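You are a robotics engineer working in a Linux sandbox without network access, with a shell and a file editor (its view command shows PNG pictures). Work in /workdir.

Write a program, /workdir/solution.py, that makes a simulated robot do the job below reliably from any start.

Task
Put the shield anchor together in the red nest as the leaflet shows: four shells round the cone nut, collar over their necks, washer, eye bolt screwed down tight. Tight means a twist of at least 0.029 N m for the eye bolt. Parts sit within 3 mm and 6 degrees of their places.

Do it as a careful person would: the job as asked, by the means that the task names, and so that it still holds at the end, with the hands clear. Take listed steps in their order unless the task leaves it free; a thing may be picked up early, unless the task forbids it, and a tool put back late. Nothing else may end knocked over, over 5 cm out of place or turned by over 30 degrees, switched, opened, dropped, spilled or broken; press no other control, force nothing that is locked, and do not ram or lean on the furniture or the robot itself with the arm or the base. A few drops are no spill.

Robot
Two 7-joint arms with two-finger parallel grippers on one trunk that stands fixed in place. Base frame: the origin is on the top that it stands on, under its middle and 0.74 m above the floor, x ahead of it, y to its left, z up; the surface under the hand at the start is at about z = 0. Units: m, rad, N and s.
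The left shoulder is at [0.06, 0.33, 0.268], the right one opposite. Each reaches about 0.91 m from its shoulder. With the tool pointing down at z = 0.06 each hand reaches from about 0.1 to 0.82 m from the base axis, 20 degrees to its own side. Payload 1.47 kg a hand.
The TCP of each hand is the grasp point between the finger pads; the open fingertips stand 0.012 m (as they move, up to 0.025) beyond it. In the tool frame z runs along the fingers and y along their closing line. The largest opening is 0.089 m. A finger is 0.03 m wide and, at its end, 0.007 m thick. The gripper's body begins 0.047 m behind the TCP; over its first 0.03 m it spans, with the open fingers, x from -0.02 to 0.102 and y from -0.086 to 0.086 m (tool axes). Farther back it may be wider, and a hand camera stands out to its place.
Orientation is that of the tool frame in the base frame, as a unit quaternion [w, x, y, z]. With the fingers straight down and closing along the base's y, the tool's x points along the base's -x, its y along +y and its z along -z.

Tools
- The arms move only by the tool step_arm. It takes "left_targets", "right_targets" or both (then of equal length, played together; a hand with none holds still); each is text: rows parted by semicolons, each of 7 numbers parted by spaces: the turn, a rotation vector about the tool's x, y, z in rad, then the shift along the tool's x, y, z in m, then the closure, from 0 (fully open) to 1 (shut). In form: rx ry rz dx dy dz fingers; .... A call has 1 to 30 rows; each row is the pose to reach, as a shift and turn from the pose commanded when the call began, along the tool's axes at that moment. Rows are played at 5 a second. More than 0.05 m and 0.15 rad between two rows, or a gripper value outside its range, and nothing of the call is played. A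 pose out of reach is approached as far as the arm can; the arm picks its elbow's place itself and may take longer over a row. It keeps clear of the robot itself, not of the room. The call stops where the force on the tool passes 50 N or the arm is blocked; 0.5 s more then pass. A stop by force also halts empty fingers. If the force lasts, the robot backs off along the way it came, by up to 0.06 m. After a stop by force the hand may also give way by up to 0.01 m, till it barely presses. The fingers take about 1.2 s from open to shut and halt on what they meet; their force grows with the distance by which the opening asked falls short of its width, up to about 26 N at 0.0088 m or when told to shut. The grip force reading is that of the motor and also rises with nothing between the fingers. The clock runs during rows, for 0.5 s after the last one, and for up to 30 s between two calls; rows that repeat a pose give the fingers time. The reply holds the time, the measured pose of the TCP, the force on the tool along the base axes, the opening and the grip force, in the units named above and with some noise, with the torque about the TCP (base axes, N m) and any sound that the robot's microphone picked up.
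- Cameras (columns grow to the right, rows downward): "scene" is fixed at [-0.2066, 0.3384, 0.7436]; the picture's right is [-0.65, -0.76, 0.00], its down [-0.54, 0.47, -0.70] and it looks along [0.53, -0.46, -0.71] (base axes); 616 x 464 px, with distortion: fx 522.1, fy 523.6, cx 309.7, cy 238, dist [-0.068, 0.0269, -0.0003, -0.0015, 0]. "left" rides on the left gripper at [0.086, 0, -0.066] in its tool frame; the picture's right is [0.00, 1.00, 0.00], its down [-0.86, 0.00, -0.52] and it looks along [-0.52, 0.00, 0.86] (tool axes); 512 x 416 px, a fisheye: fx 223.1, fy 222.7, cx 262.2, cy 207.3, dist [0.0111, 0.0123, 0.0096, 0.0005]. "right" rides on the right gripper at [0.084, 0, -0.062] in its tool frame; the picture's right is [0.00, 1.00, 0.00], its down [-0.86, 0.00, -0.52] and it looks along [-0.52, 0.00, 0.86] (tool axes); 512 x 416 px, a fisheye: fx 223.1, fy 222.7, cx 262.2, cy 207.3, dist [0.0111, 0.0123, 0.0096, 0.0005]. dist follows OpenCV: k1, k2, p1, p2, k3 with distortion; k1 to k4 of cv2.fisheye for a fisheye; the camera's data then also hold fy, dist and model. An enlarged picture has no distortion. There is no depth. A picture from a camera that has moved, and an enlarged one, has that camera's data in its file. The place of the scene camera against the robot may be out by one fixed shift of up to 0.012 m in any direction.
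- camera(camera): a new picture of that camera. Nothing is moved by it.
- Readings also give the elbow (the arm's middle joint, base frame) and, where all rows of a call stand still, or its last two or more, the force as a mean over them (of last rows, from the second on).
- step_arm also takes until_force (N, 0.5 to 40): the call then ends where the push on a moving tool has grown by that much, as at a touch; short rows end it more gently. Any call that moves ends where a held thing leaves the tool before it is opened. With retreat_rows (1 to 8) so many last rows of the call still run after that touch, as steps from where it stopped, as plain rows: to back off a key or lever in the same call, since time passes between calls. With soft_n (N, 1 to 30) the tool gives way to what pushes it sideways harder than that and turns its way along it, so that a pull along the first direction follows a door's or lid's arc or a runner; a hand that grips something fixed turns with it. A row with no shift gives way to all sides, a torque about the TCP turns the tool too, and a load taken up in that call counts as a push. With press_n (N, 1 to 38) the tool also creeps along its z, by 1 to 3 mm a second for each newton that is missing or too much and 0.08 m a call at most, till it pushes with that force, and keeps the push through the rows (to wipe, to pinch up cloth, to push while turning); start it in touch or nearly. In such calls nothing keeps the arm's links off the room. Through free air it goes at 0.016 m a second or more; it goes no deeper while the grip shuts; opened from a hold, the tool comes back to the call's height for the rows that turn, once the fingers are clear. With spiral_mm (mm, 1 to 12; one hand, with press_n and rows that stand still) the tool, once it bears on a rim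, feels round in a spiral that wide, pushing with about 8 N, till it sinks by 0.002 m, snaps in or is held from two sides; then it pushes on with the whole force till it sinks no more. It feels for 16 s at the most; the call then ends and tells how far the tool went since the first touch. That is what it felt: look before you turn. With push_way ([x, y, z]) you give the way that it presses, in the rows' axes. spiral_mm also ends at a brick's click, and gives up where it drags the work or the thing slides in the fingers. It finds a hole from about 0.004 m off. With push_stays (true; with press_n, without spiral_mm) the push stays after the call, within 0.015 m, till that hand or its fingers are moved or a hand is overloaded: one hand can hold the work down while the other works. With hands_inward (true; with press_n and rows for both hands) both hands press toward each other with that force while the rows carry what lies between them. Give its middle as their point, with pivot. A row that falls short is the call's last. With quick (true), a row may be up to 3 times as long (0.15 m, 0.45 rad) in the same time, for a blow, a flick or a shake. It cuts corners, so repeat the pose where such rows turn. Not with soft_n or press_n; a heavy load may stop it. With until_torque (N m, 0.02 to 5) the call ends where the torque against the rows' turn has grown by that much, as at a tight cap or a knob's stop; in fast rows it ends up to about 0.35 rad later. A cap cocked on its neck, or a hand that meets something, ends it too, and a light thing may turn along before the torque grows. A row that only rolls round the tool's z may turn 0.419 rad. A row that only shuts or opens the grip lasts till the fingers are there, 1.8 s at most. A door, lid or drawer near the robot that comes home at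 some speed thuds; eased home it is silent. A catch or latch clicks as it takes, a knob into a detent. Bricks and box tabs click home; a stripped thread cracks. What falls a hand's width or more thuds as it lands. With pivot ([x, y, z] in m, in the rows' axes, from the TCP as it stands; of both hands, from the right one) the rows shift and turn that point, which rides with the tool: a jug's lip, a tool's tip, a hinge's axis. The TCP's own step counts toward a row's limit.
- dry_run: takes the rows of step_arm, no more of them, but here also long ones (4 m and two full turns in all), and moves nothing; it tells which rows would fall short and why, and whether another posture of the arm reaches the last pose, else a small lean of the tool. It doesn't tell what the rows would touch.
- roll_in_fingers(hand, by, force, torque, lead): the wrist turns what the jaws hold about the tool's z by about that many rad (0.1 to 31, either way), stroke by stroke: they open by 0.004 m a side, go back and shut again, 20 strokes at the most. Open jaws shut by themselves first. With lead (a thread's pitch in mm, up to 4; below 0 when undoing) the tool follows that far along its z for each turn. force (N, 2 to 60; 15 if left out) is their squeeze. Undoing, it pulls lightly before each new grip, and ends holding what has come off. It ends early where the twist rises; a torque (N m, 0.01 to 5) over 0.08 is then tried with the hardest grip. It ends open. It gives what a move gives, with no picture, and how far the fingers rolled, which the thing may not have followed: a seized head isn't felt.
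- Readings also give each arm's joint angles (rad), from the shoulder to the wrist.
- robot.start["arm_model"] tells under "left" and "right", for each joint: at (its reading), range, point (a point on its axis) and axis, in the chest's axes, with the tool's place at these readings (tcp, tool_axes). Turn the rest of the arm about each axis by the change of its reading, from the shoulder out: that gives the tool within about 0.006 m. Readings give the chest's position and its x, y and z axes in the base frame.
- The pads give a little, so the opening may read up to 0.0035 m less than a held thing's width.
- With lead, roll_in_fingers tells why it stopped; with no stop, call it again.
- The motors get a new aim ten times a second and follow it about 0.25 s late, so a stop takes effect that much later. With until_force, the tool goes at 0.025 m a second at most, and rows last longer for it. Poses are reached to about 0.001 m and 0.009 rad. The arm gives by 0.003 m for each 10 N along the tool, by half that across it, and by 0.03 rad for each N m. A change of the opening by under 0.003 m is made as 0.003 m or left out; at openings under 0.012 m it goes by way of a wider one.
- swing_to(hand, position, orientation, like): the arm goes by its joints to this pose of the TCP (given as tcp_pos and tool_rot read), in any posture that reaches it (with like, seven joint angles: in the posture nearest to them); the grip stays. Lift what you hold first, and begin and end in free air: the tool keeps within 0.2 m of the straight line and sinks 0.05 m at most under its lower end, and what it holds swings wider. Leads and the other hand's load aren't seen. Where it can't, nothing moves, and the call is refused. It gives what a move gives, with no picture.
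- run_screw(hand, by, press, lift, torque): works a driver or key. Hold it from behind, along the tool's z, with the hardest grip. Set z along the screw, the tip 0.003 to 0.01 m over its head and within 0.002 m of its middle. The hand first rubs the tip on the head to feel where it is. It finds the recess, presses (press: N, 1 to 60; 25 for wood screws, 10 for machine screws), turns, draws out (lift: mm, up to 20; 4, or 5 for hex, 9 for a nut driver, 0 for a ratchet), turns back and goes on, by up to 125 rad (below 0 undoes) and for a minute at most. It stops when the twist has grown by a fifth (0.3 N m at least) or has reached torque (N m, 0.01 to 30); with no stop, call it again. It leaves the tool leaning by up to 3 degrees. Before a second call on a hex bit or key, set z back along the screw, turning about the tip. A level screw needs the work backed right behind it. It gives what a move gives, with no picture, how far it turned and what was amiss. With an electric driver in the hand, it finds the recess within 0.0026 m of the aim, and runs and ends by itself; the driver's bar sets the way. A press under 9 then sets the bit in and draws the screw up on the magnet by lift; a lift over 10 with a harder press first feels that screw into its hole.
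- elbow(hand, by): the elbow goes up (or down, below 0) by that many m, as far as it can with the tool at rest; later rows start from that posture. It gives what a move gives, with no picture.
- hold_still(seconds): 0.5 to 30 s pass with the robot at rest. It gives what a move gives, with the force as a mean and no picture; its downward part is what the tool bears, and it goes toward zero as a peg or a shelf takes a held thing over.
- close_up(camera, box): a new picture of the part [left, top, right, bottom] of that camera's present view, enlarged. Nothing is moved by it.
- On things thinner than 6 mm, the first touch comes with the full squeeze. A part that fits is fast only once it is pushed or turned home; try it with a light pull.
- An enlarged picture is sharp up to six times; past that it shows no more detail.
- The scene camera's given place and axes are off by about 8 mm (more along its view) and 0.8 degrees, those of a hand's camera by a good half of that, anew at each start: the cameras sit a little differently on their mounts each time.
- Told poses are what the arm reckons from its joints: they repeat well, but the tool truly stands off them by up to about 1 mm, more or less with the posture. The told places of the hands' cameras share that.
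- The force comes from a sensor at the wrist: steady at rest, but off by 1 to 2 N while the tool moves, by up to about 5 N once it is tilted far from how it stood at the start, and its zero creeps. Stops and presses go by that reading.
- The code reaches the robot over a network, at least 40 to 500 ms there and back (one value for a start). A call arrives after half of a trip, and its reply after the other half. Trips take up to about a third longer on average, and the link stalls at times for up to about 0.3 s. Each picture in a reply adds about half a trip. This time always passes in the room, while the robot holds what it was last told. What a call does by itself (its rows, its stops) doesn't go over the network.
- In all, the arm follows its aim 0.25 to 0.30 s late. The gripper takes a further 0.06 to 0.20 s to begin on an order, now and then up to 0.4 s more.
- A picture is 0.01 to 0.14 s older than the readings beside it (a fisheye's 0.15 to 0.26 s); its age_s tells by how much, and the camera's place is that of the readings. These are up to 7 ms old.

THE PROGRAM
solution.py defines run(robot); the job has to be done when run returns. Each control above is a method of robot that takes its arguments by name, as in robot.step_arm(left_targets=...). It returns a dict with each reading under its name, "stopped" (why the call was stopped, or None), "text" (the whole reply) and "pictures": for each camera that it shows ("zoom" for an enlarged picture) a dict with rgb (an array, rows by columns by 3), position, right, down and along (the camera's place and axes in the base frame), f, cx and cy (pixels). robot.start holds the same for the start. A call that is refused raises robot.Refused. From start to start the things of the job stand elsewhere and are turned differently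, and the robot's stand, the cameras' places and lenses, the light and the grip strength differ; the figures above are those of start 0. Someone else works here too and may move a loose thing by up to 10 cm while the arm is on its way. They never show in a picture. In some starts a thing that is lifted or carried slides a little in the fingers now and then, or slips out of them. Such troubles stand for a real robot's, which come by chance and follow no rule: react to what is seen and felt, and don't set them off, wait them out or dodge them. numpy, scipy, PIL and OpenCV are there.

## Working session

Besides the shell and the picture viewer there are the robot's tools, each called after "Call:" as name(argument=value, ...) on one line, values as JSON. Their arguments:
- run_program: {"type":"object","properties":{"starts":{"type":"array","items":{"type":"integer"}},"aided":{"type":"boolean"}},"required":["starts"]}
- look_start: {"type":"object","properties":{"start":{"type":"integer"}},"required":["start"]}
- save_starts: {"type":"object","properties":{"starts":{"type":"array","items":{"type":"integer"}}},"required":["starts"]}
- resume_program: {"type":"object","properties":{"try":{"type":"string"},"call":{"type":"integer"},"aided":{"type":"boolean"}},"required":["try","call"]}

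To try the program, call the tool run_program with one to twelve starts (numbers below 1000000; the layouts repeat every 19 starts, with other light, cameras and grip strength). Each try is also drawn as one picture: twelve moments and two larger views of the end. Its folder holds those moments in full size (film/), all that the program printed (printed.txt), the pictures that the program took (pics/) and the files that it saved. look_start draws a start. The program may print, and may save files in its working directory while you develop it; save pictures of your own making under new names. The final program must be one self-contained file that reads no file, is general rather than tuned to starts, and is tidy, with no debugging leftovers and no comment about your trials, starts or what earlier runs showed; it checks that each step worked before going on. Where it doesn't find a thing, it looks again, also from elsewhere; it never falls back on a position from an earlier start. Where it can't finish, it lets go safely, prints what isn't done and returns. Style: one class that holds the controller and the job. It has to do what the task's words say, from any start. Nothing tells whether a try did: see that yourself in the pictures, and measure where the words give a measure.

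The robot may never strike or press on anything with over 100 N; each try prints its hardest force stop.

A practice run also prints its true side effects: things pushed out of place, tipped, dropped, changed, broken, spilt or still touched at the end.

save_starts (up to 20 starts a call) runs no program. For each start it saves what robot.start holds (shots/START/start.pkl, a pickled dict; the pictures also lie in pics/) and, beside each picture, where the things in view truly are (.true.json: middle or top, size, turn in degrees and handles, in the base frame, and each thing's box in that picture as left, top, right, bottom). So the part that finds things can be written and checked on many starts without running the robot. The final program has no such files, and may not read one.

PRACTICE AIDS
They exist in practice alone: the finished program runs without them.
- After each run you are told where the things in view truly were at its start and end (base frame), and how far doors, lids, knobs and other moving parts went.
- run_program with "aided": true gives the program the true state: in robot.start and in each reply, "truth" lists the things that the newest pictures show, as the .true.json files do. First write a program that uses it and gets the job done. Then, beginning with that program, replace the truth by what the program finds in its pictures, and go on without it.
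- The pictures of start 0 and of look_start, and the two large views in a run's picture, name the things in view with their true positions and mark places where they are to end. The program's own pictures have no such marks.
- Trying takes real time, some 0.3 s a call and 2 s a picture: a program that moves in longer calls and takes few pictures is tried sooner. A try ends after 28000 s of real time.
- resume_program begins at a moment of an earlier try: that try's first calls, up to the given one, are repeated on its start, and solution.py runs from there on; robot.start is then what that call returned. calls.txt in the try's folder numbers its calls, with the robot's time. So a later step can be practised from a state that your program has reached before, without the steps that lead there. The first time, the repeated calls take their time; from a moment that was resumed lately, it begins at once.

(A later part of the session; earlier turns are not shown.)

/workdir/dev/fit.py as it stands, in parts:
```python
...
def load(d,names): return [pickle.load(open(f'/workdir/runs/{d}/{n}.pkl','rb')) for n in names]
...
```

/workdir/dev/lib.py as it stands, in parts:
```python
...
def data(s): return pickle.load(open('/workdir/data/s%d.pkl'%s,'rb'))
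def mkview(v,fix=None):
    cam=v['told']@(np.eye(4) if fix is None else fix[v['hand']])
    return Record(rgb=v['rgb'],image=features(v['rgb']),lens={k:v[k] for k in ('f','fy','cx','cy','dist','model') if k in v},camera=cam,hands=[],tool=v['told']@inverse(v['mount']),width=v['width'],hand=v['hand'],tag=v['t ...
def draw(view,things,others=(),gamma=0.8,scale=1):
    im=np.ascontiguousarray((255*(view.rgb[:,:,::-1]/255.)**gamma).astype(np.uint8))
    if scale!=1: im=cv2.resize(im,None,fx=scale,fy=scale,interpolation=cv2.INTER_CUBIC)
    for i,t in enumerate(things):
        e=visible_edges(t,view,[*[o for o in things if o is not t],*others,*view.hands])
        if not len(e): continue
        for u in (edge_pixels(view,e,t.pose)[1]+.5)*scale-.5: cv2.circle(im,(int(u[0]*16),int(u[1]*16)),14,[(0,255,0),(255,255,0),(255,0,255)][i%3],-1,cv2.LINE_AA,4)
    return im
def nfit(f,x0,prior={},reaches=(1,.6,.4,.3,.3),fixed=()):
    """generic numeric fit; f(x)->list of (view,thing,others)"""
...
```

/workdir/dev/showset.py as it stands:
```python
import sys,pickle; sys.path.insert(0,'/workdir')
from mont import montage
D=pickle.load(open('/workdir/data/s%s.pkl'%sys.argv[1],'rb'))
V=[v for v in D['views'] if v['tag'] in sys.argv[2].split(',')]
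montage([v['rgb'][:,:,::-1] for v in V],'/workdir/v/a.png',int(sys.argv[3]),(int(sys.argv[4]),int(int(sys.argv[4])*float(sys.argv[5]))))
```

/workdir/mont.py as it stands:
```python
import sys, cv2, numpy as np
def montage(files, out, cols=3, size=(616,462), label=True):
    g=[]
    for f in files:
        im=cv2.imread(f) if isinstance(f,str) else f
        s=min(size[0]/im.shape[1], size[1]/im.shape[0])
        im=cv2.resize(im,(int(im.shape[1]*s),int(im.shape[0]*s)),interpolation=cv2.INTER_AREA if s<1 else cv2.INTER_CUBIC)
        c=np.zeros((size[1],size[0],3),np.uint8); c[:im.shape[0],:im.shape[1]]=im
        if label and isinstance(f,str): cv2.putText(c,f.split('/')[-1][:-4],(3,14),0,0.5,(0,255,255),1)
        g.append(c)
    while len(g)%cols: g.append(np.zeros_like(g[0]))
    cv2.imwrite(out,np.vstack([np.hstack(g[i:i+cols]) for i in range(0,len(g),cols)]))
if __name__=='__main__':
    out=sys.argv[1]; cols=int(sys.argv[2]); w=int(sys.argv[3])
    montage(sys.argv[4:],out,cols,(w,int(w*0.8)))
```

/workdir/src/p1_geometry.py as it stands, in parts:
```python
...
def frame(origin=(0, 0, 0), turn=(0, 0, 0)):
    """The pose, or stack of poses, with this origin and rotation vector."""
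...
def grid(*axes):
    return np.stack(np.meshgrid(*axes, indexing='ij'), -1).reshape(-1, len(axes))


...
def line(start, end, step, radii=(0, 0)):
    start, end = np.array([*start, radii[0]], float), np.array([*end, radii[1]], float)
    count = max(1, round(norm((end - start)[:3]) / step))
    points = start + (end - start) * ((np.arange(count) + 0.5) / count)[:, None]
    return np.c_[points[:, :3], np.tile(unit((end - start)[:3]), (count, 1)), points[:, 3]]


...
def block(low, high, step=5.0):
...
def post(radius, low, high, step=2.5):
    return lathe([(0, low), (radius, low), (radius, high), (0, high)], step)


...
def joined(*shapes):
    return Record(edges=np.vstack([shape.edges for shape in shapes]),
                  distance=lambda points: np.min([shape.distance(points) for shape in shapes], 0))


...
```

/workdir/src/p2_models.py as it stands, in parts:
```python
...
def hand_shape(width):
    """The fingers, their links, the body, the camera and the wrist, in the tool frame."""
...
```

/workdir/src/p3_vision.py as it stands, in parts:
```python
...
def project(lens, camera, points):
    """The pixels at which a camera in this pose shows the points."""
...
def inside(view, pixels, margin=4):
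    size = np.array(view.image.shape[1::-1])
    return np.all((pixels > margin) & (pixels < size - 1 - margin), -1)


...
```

View /workdir/v/a.png

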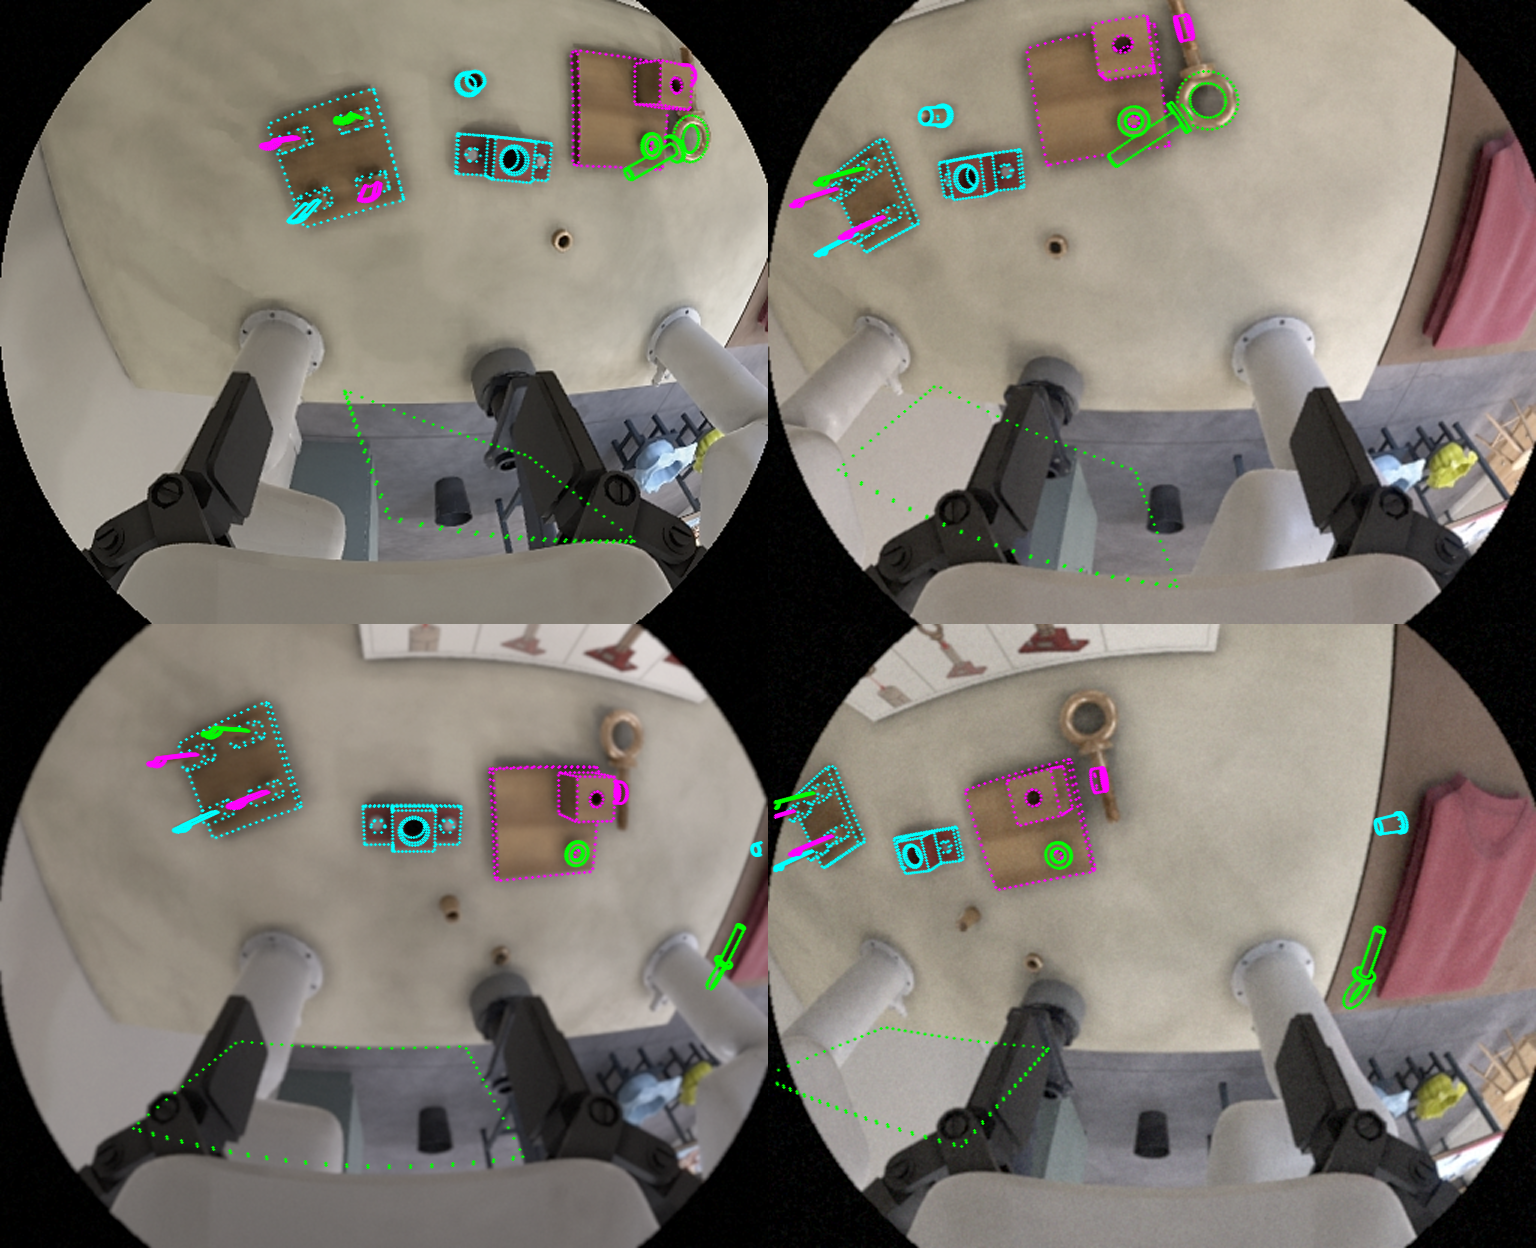

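View /workdir/start0/pics/000_scene.png

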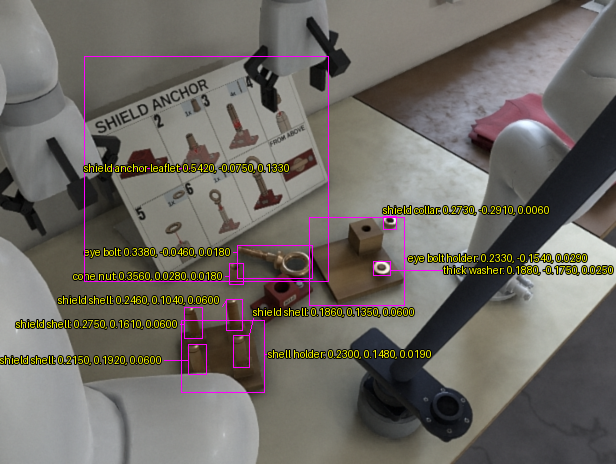

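```bash
cd /workdir/dev; python showset.py 17 start,out,back,park,mid 4 480 0.8125
```

```text
(no output)
```

View /workdir/v/a.png

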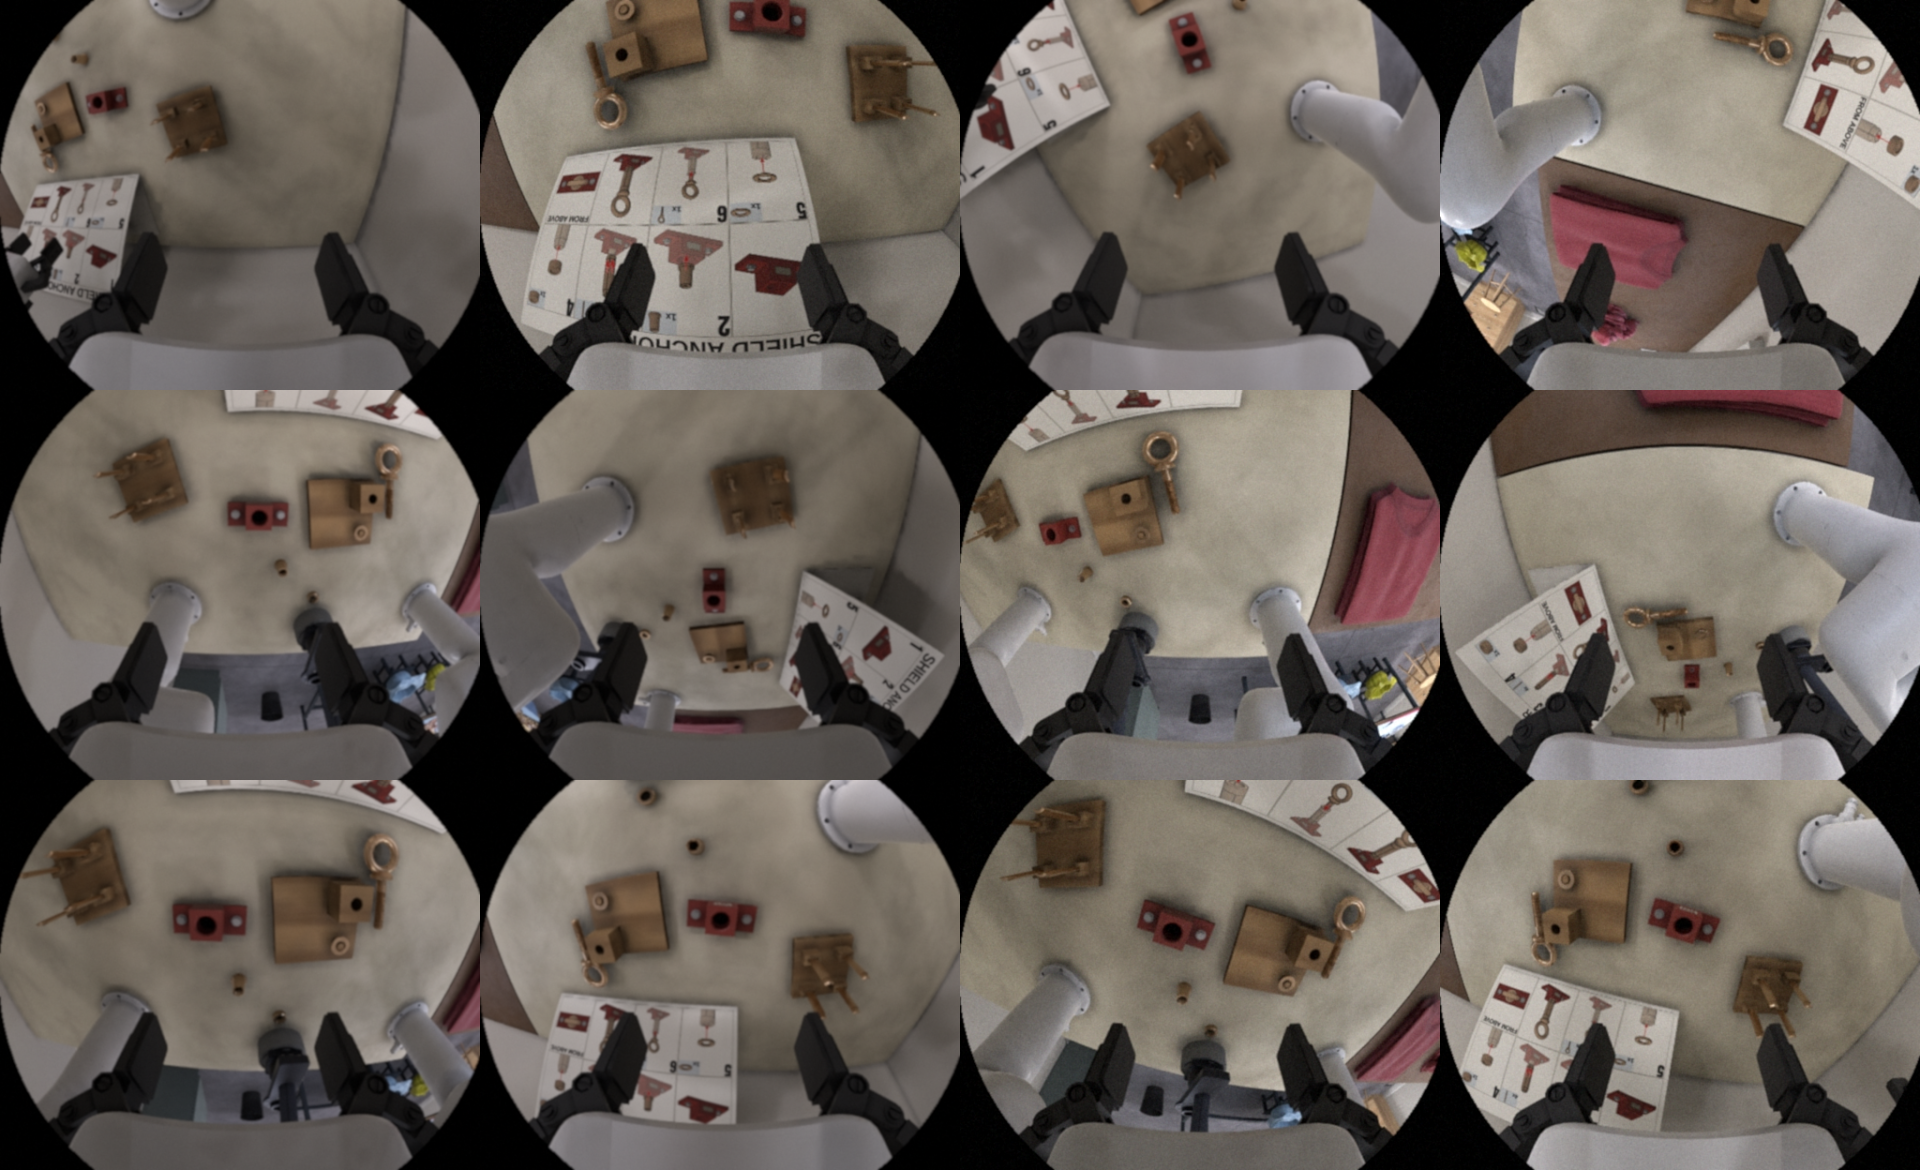

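```bash
cd /workdir/dev; cat >> lib.py <<'E'
import json
def truth(s):
    T={}
    for f in glob.glob(f'/workdir/shots/{s}/pics/*.true.json'):
        for t in json.load(open(f))['things']: T[t['name']]=t
    return T
CF=pickle.load(open('/workdir/data/cal_fing.pkl','rb'))
def views_of(s,tags):
    V=[mkview(v,CF[s]) for v in data(s)['views'] if v['tag'] in tags]
    for v in V: v.hands=[Record(shape=hand_shape(88.8),pose=v.tool)]
    return V
E
cat > m_leaf.py <<'E'
from lib import *
for s in (17,0,5,9):
    T=truth(s)['shield anchor leaflet']; print(T)
    V=views_of(s,('start','out','back','park','mid'))
    c=np.array(T['centre'])*1000
    def f(x):
        sh=block((0,-x['w']/2,0),(2,x['w']/2,x['h']),1e9)
        e=np.vstack([line((0,-x['w']/2,0),(0,x['w']/2,0),x['w']/20),line((0,-x['w']/2,x['h']),(0,x['w']/2,x['h']),x['w']/20),line((0,-x['w']/2,0),(0,-x['w']/2,x['h']),x['h']/20),line((0,x['w']/2,0),(0,x['w']/2,x['h']),x['h']/20)])
        t=Record(shape=Record(edges=e,distance=sh.distance),pose=frame((c[0],c[1],0),(0,0,x['yaw']))@frame((x['x'],x['y'],x['z']),(0,x['t'],0)))
        return [(v,t,v.hands) for v in V]
    best=None
    for x0 in (-96,-75):
      r=nfit(f,dict(w=420,h=297,t=.45,x=x0,y=0,z=0,yaw=np.radians(T.get('turn',T.get('yaw',0))) if 0 else 0),reaches=(30,20,12,8,5,3,3))
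      if best is None or r[2]>best[2]: best=r
    print({k:round(v,3) for k,v in best[0].items()},best[2])
    if s==17: montage([draw(v,[t]) for v,t,o in f(best[0])][:8],'/workdir/v/a.png',4,(480,390))
E
OMP_NUM_THREADS=1 python m_leaf.py
```

```text
{'name': 'shield anchor leaflet', 'centre': [0.553, -0.009, 0.133], 'size': [0.42, 0.193, 0.265], 'yaw': -87.0, 'tilt': 0, 'foot_top_z': [0.0, 0.265], 'box': [18, 185, 181, 342]}
{'w': np.float64(422.295), 'h': np.float64(302.747), 't': np.float64(0.517), 'x': np.float64(-96.593), 'y': np.float64(-0.606), 'z': np.float64(2.78), 'yaw': np.float64(0.044)} 0.659270998415214
{'name': 'shield anchor leaflet', 'centre': [0.542, -0.075, 0.133], 'size': [0.42, 0.193, 0.265], 'yaw': -88.0, 'tilt': 0, 'foot_top_z': [0.0, 0.265], 'box': [-5, 170, 226, 383]}
{'w': np.float64(423.515), 'h': np.float64(296.129), 't': np.float64(0.506), 'x': np.float64(-95.592), 'y': np.float64(-2.047), 'z': np.float64(0.58), 'yaw': np.float64(0.031)} 0.5534883720930233
{'name': 'shield anchor leaflet', 'centre': [0.611, 0.003, 0.133], 'size': [0.42, 0.193, 0.265], 'yaw': -93.0, 'tilt': 0, 'foot_top_z': [0.0, 0.265], 'box': [40, 153, 439, 375]}
{'w': np.float64(422.004), 'h': np.float64(295.222), 't': np.float64(0.523), 'x': np.float64(-97.601), 'y': np.float64(-0.48), 'z': np.float64(5.109), 'yaw': np.float64(-0.053)} 0.6649305555555556
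{'name': 'shield anchor leaflet', 'centre': [0.588, -0.001, 0.133], 'size': [0.42, 0.193, 0.265], 'yaw': -93.0, 'tilt': 0, 'foot_top_z': [0.0, 0.265], 'box': [-3, 141, 200, 392]}
{'w': np.float64(422.239), 'h': np.float64(289.627), 't': np.float64(0.514), 'x': np.float64(-96.459), 'y': np.float64(-0.235), 'z': np.float64(3.414), 'yaw': np.float64(-0.048)} 0.5406301824212272
```

View /workdir/v/a.png

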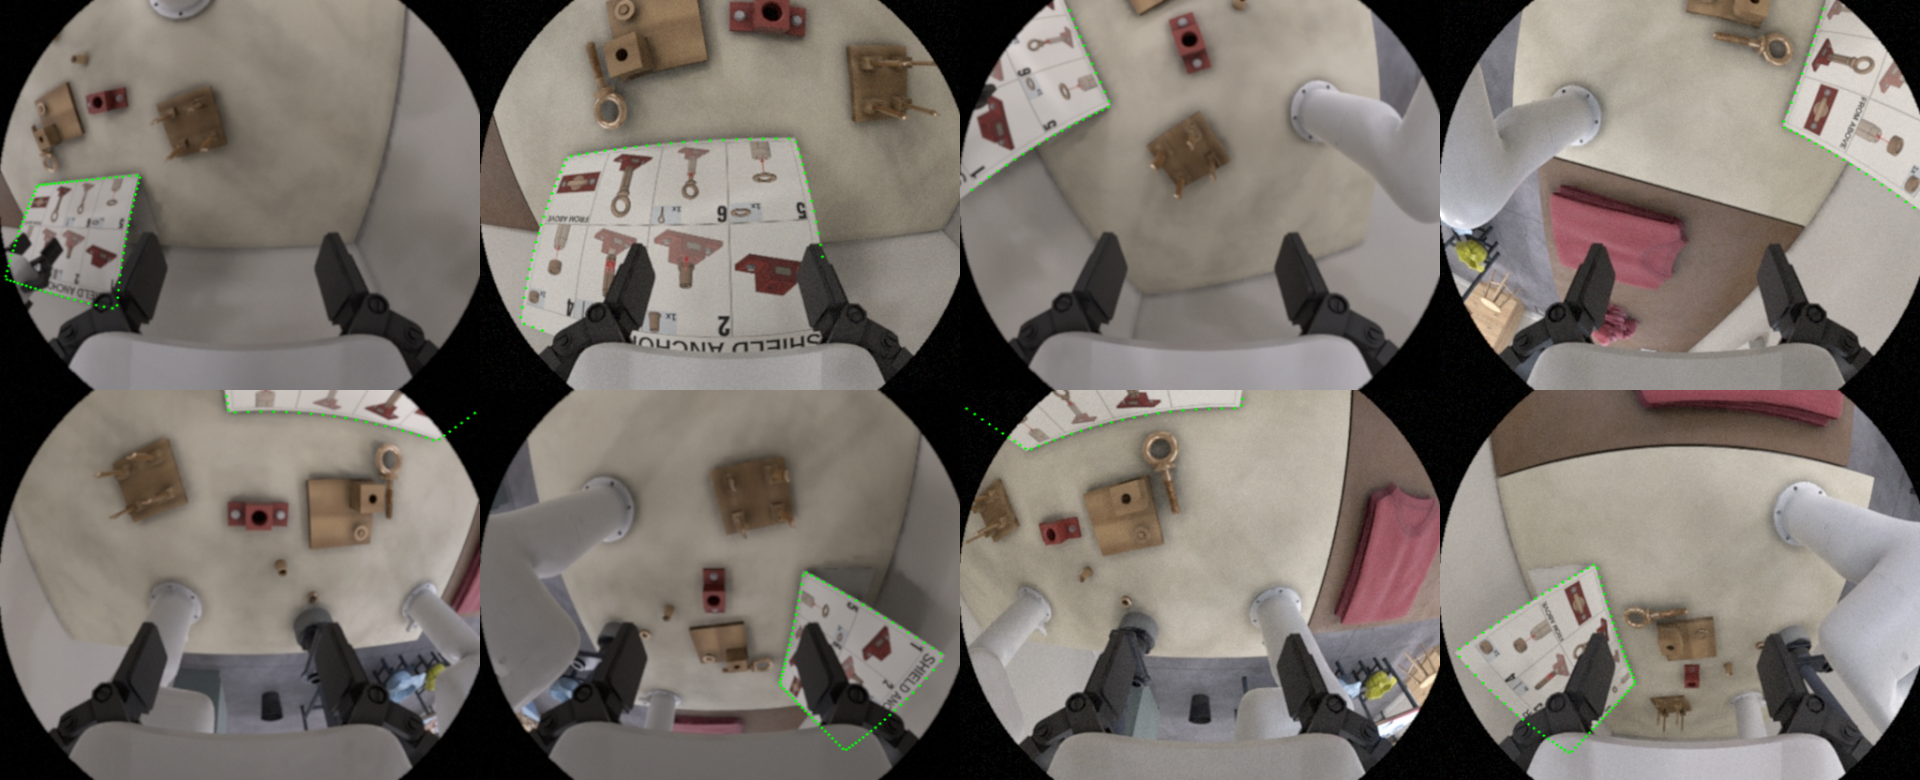

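```bash
cd /workdir/dev; cat > m_pole.py <<'E'
from lib import *
ims=[]
P=joined(post(42,0,50,6),block((-70,-25,75),(70,25,90),6),block((0,-1,0),(1,0,600),20))
t=Record(shape=P,pose=frame())
for s in (9,5):
  D=data(s)
  for v in views_of(s,('mid','park','back','far')):
    u=project(v.lens,v.camera,[0,0,70]); 
    if not inside(v,u,20): continue
    im=draw(v,[t],gamma=.55,scale=3); u=(u*3).astype(int); im=np.pad(im,((240,240),(240,240),(0,0)))[u[1]:u[1]+480,u[0]:u[0]+480]
    ims.append(im)
  sc=D['scene']; ims.append(np.ascontiguousarray((255*(sc['rgb'][:,136:,::-1]/255.)**.55).astype(np.uint8)))
montage(ims[:12],'/workdir/v/a.png',4,(480,480))
E
OMP_NUM_THREADS=1 python m_pole.py
```

```text
(no output)
```

View /workdir/v/a.png

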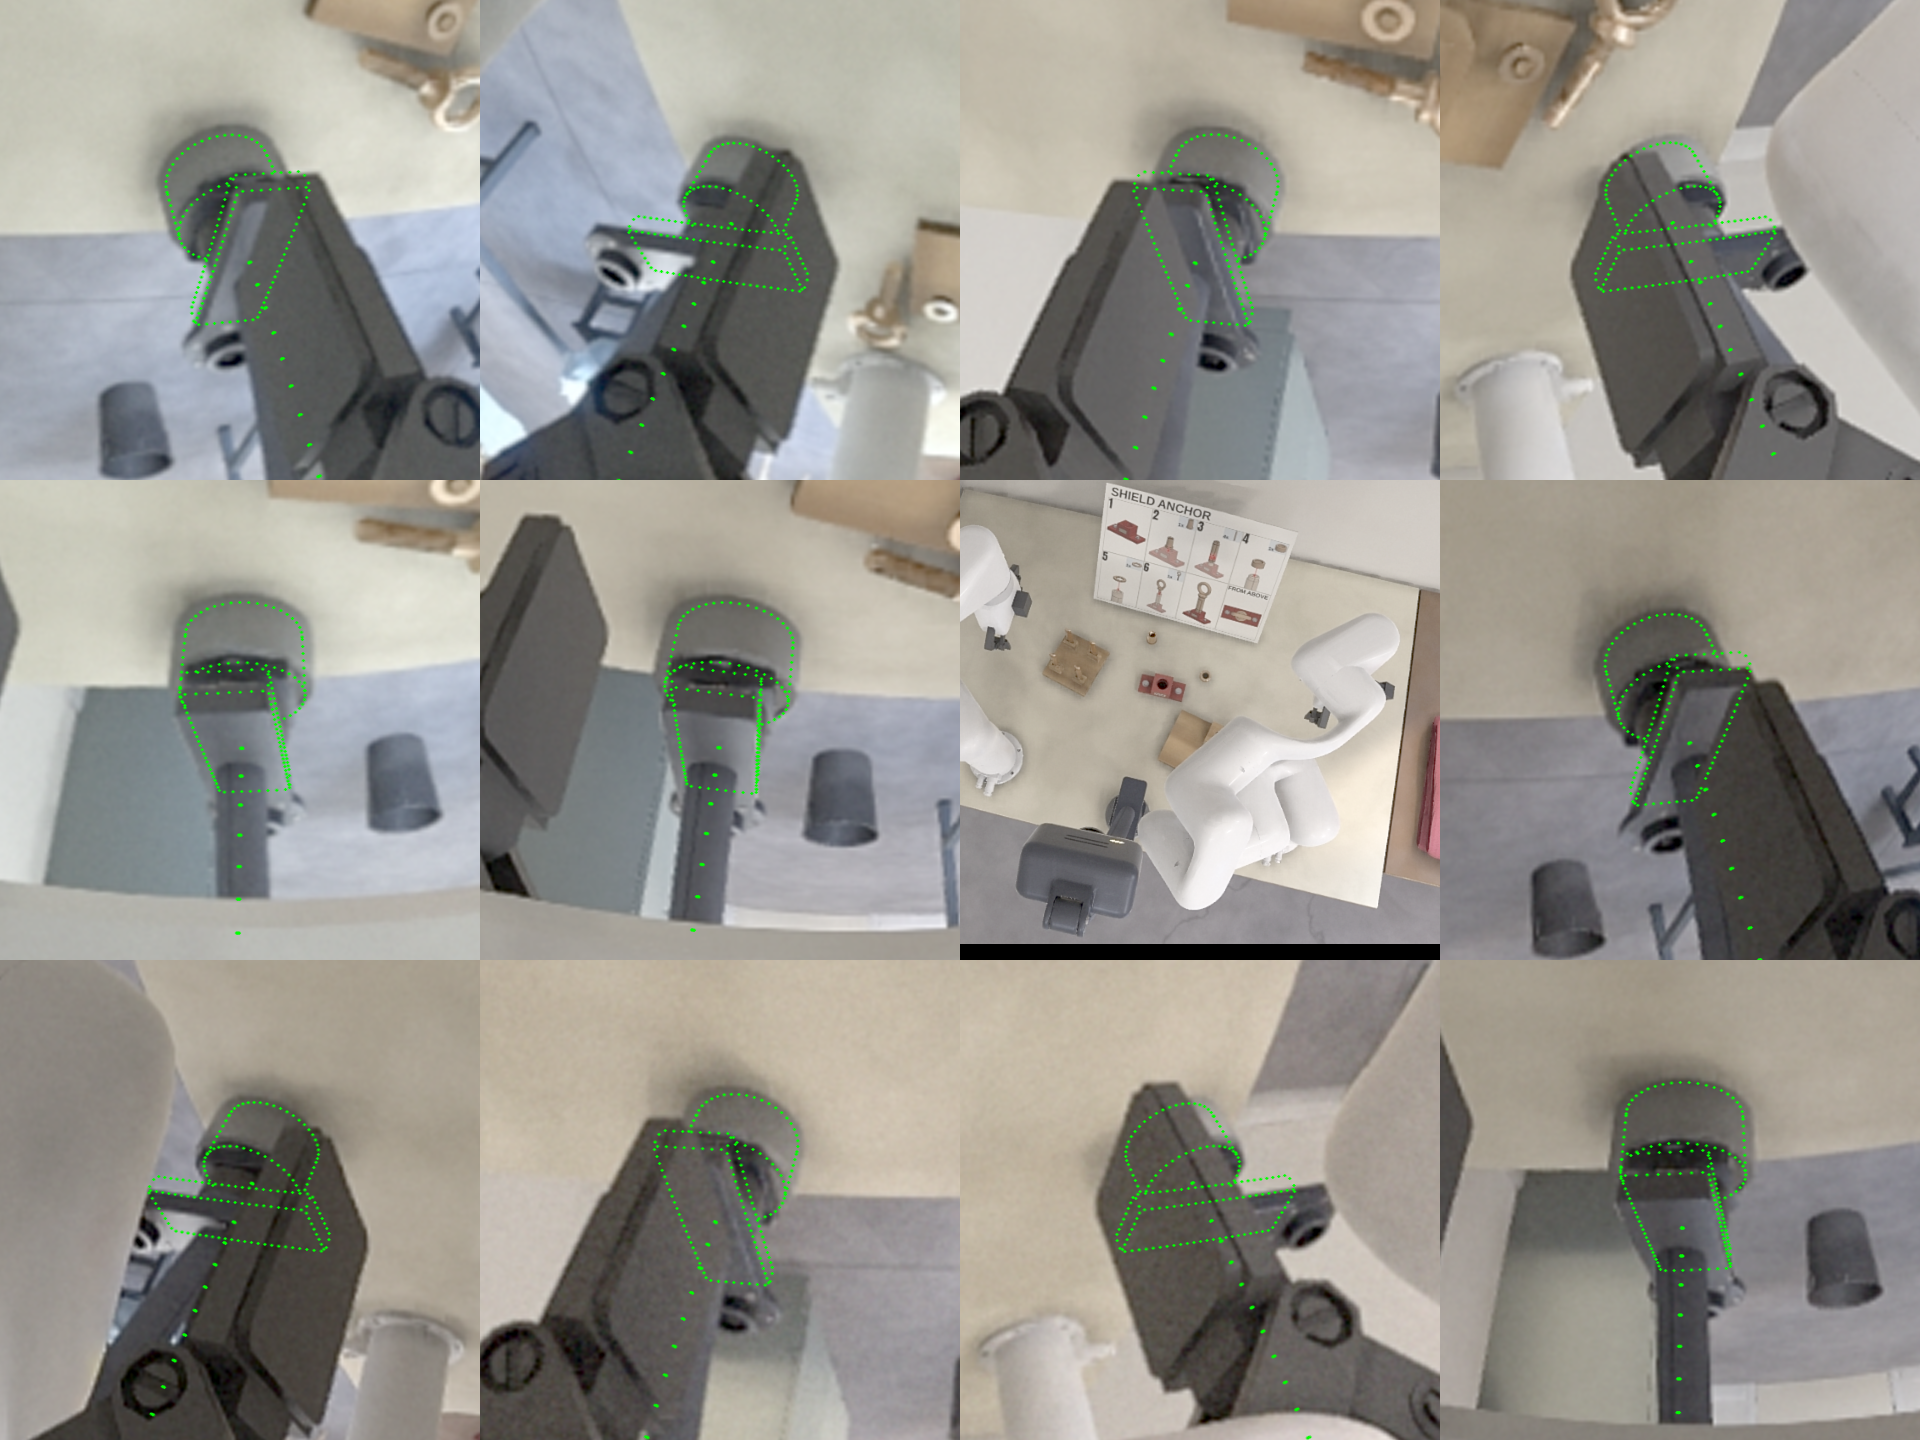

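```bash
cd /workdir/dev; cat > m_pole2.py <<'E'
from lib import *
V=[]
for s in (9,5,17,0): V+=[v for v in views_of(s,('mid','park','back')) if inside(v,project(v.lens,v.camera,[0,0,70]),20)]
def f(x):
    b=block((-100,-x['w'],x['z0']),(x['x'],x['w'],x['z1']),1e9); c=grid((-100,x['x']),(-x['w'],x['w']),(x['z0'],x['z1']))
    e=np.vstack([line(a,q,norm(a-q)/12) for a in c for q in c if np.sum(a!=q)==1 and np.all(a<=q) and max(a[0],q[0])>0])
    t=Record(shape=Record(edges=e,distance=b.distance),pose=frame())
    return [(v,t,v.hands) for v in V]
for x0,z0 in ((70,90),(55,80),(45,70)):
    r=nfit(f,dict(w=24,x=x0,z0=z0,z1=z0+14),reaches=(6,5,4,3,3)); print({k:round(float(v),1) for k,v in r[0].items()},r[2])
for s in range(19):
    T=truth(s); print(s,[(n[-6:],np.round(np.array(t['centre'])*1000).astype(int).tolist(),t['yaw'],t['tilt']) for n,t in T.items() if n in('cone nut','shield collar','eye bolt')])
E
OMP_NUM_THREADS=1 python m_pole2.py
```

```text
{'w': 25.3, 'x': 69.3, 'z0': 84.4, 'z1': 103.7} 0.45671641791044776
{'w': 27.3, 'x': 60.8, 'z0': 79.8, 'z1': 96.2} 0.376984126984127
{'w': 22.4, 'x': 45.2, 'z0': 64.9, 'z1': 85.1} 0.41220238095238093
0 [('ne nut', [356, 28, 18], 122.0, 0), ('collar', [273, -291, 6], 164.0, 0), ('e bolt', [338, -46, 18], -61.0, 90)]
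1 [('ne nut', [212, -8, 18], -147.0, 0), ('collar', [230, -260, 6], -143.0, 0), ('e bolt', [445, -19, 18], 0.0, 90)]
2 [('ne nut', [393, 89, 18], -50.0, 0), ('collar', [220, -43, 6], -31.0, 0), ('e bolt', [421, -200, 17], -73.0, 90)]
3 [('ne nut', [372, 6, 18], 165.0, 0), ('collar', [279, -44, 6], 60.0, 0), ('e bolt', [434, -203, 18], 1.0, 90)]
4 [('ne nut', [400, -14, 18], -37.0, 0), ('collar', [98, -60, 6], 23.0, 0), ('e bolt', [68, -132, 18], -131.0, 90)]
5 [('ne nut', [322, -385, 11], 117.0, 97), ('collar', [236, 70, 6], -127.0, 0), ('e bolt', [299, -145, 18], 175.0, 93)]
6 [('ne nut', [306, 13, 18], -175.0, 0), ('collar', [249, -29, 6], 50.0, 0), ('e bolt', [251, -105, 18], 49.0, 90)]
7 [('ne nut', [243, -196, 18], -142.0, 0), ('collar', [153, 185, 6], -103.0, 0), ('e bolt', [173, 26, 18], 32.0, 90)]
8 [('ne nut', [198, 144, 18], 37.0, 0), ('collar', [261, 78, 6], -137.0, 0), ('e bolt', [378, 61, 18], -35.0, 90)]
9 [('ne nut', [430, 47, 18], 81.0, 0), ('collar', [368, -100, 6], 69.0, 0), ('e bolt', [91, -151, 18], -21.0, 90)]
10 [('ne nut', [443, -194, 18], -83.0, 0), ('collar', [393, 6, 6], 164.0, 0), ('e bolt', [114, -65, 18], -8.0, 90)]
11 [('ne nut', [302, -295, 18], -146.0, 0), ('collar', [216, 30, 6], -116.0, 0), ('e bolt', [390, 108, 18], 146.0, 90)]
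12 [('ne nut', [348, 66, 18], -33.0, 0), ('collar', [72, -69, 6], 122.0, 0), ('e bolt', [237, -26, 18], 58.0, 95)]
13 [('ne nut', [342, 27, 18], 34.0, 0), ('collar', [194, 10, 10], 8.0, 21), ('e bolt', [346, -329, 17], 25.0, 90)]
14 [('ne nut', [389, 4, 18], 145.0, 0), ('collar', [325, 19, 6], 68.0, 0), ('e bolt', [164, 122, 18], -21.0, 90)]
15 [('ne nut', [330, 136, 11], -16.0, 97), ('collar', [345, -145, 6], 72.0, 0), ('e bolt', [156, -56, 17], 31.0, 83)]
16 [('ne nut', [340, -53, 18], 89.0, 0), ('collar', [126, 176, 6], 63.0, 0), ('e bolt', [212, -84, 18], -87.0, 90)]
17 [('ne nut', [161, 97, 18], 160.0, 0), ('collar', [83, 16, 6], 13.0, 0), ('e bolt', [351, -104, 18], 101.0, 90)]
18 [('ne nut', [177, -307, 18], 158.0, 0), ('collar', [243, -190, 6], -140.0, 0), ('e bolt', [-30, -148, 18], -108.0, 90)]
```

```bash
cd /workdir; df -h . | tail -1; grep -rhi "short\|reach" runs/*/printed.txt | cut -c1-420 | sort | uniq -c | sort -rn | head -14; ls runs | tail -4; ls runs/$(ls runs | tail -1) runs/$(ls runs | tail -1)/pics | head -20; python - <<'E'
import pickle
s=pickle.load(open('/workdir/shots/0/start.pkl','rb')); print(list(s)); 
for j in s['arm_model']['left']['joints'] if 'joints' in s['arm_model']['left'] else s['arm_model']['left']: print(j)
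print({k:v for k,v in s['arm_model']['left'].items() if k!='joints'})
E
```

```text
/dev/vda        252G  2.6G   79G   4% /
      1 dry 1.5734546184539795 {'stopped': None, 'text': 'right hand would fall short: row 3, 4 (row 3: joint 7 at its end (1 is at the shoulder); short by 0.001 m and 0.471 rad; no clear posture reaches the last pose from here; it does with the tool turned by [0.035, 0.367, -0.367] rad about the base axes)', 'right hand would fall short': 'row 3, 4 (row 3: joint 7 at its end (1 is at the shoulder); short by 0.001 m and 0.47
017_start15
017_start16
017_start17
017_start9
runs/017_start9:
calls.txt
film
film.png
pics
printed.txt
solution.py

runs/017_start9/pics:
000_left.json
000_left.png
000_right.json
000_right.png
000_scene.json
000_scene.png
003_left.json
003_left.png
007_right.json
007_right.png
010_left.json
['stopped', 'text', 't', 'left_tcp_pos', 'left_tool_rot', 'left_wrist_force', 'left_ft_torque', 'left_gripper_width', 'left_finger_force', 'left_joint angles', 'left_elbow', 'right_tcp_pos', 'right_tool_rot', 'right_wrist_force', 'right_ft_torque', 'right_gripper_width', 'right_finger_force', 'right_joint angles', 'right_elbow', 'chest position', 'chest axes', 'pictures', 'arm_model']
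at
range
point
axis
slides
tcp
tool_axes
{'at': [0.63478, -0.45187, -0.30613, 2.33124, -0.13928, 1.24547, -2.74017], 'range': [[-3.05433, 3.05433], [-2.02458, 2.05949], [-3.05433, 3.05433], [-0.05236, 3.15905], [-3.05433, 3.05433], [-1.65806, 3.10669], [-3.05433, 3.05433]], 'point': [[0.06, 0.33, 0.0], [0.06, 0.33, 0.0], [-0.043, 0.4059, 0.2636], [0.0026, 0.3919, 0.2855], [0.3281, 0.2651, 0.2492], [0.3281, 0.2651, 0.2492], [0.3981, 0.2353, 0.1523]], 'axis': [[0.0, 0.0, -1.0], [0.593, 0.8052, 0.0], [0.3516, -0.2589, -0.8996], [0.3471, 0.9285, -0.1316], [-0.8722, 0.3712, 0.3185], [0.3916, 0.9201, 0.0001], [-0.0011, 0.0004, 1.0]], 'slides': [False, False, False, False, False, False, False], 'tcp': [0.3983, 0.2352, 0.0025], 'tool_axes': [[-1.0, 0.0009, -0.0011], [0.0009, 1.0, -0.0004], [0.0011, -0.0004, -1.0]]}
```

```bash
cd /workdir/dev; cat > m_top.py <<'E'
from lib import *
ims=[]
for s in (17,4,9,12):
    V=views_of(s,('start','out','back','park')); X,Y=np.meshgrid(np.arange(900,-300,-3.),np.arange(900,-800,-3.),indexing='ij'); G=np.stack([X,Y,0*X],-1); S=[]
    for v in V:
        uv=project(v.lens,v.camera,G).astype(np.float32); im=cv2.remap(v.rgb[:,:,::-1].copy(),uv,None,1).astype(float)
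        ok=inside(v,uv)&(uv[...,1]<240)&(norm(uv-(260,207),axis=-1)<245); im[~ok]=np.nan; S.append(im)
    im=np.nan_to_num(np.nanmedian(S,0)).astype(np.uint8)
    for k in range(-800,901,100):
        c=int((900-k)/3); cv2.line(im,(c,0),(c,8),(0,255,255)); cv2.putText(im,str(k//100),(c-5,20),0,.35,(0,255,255)); cv2.line(im,(0,c),(8,c),(0,255,255)); cv2.putText(im,str(k//100),(10,c+3),0,.35,(0,255,255))
    ims.append(im)
montage(ims,'/workdir/v/a.png',2,(567,400))
E
OMP_NUM_THREADS=1 python m_top.py 2>/dev/null
```

```text
(no output)
```

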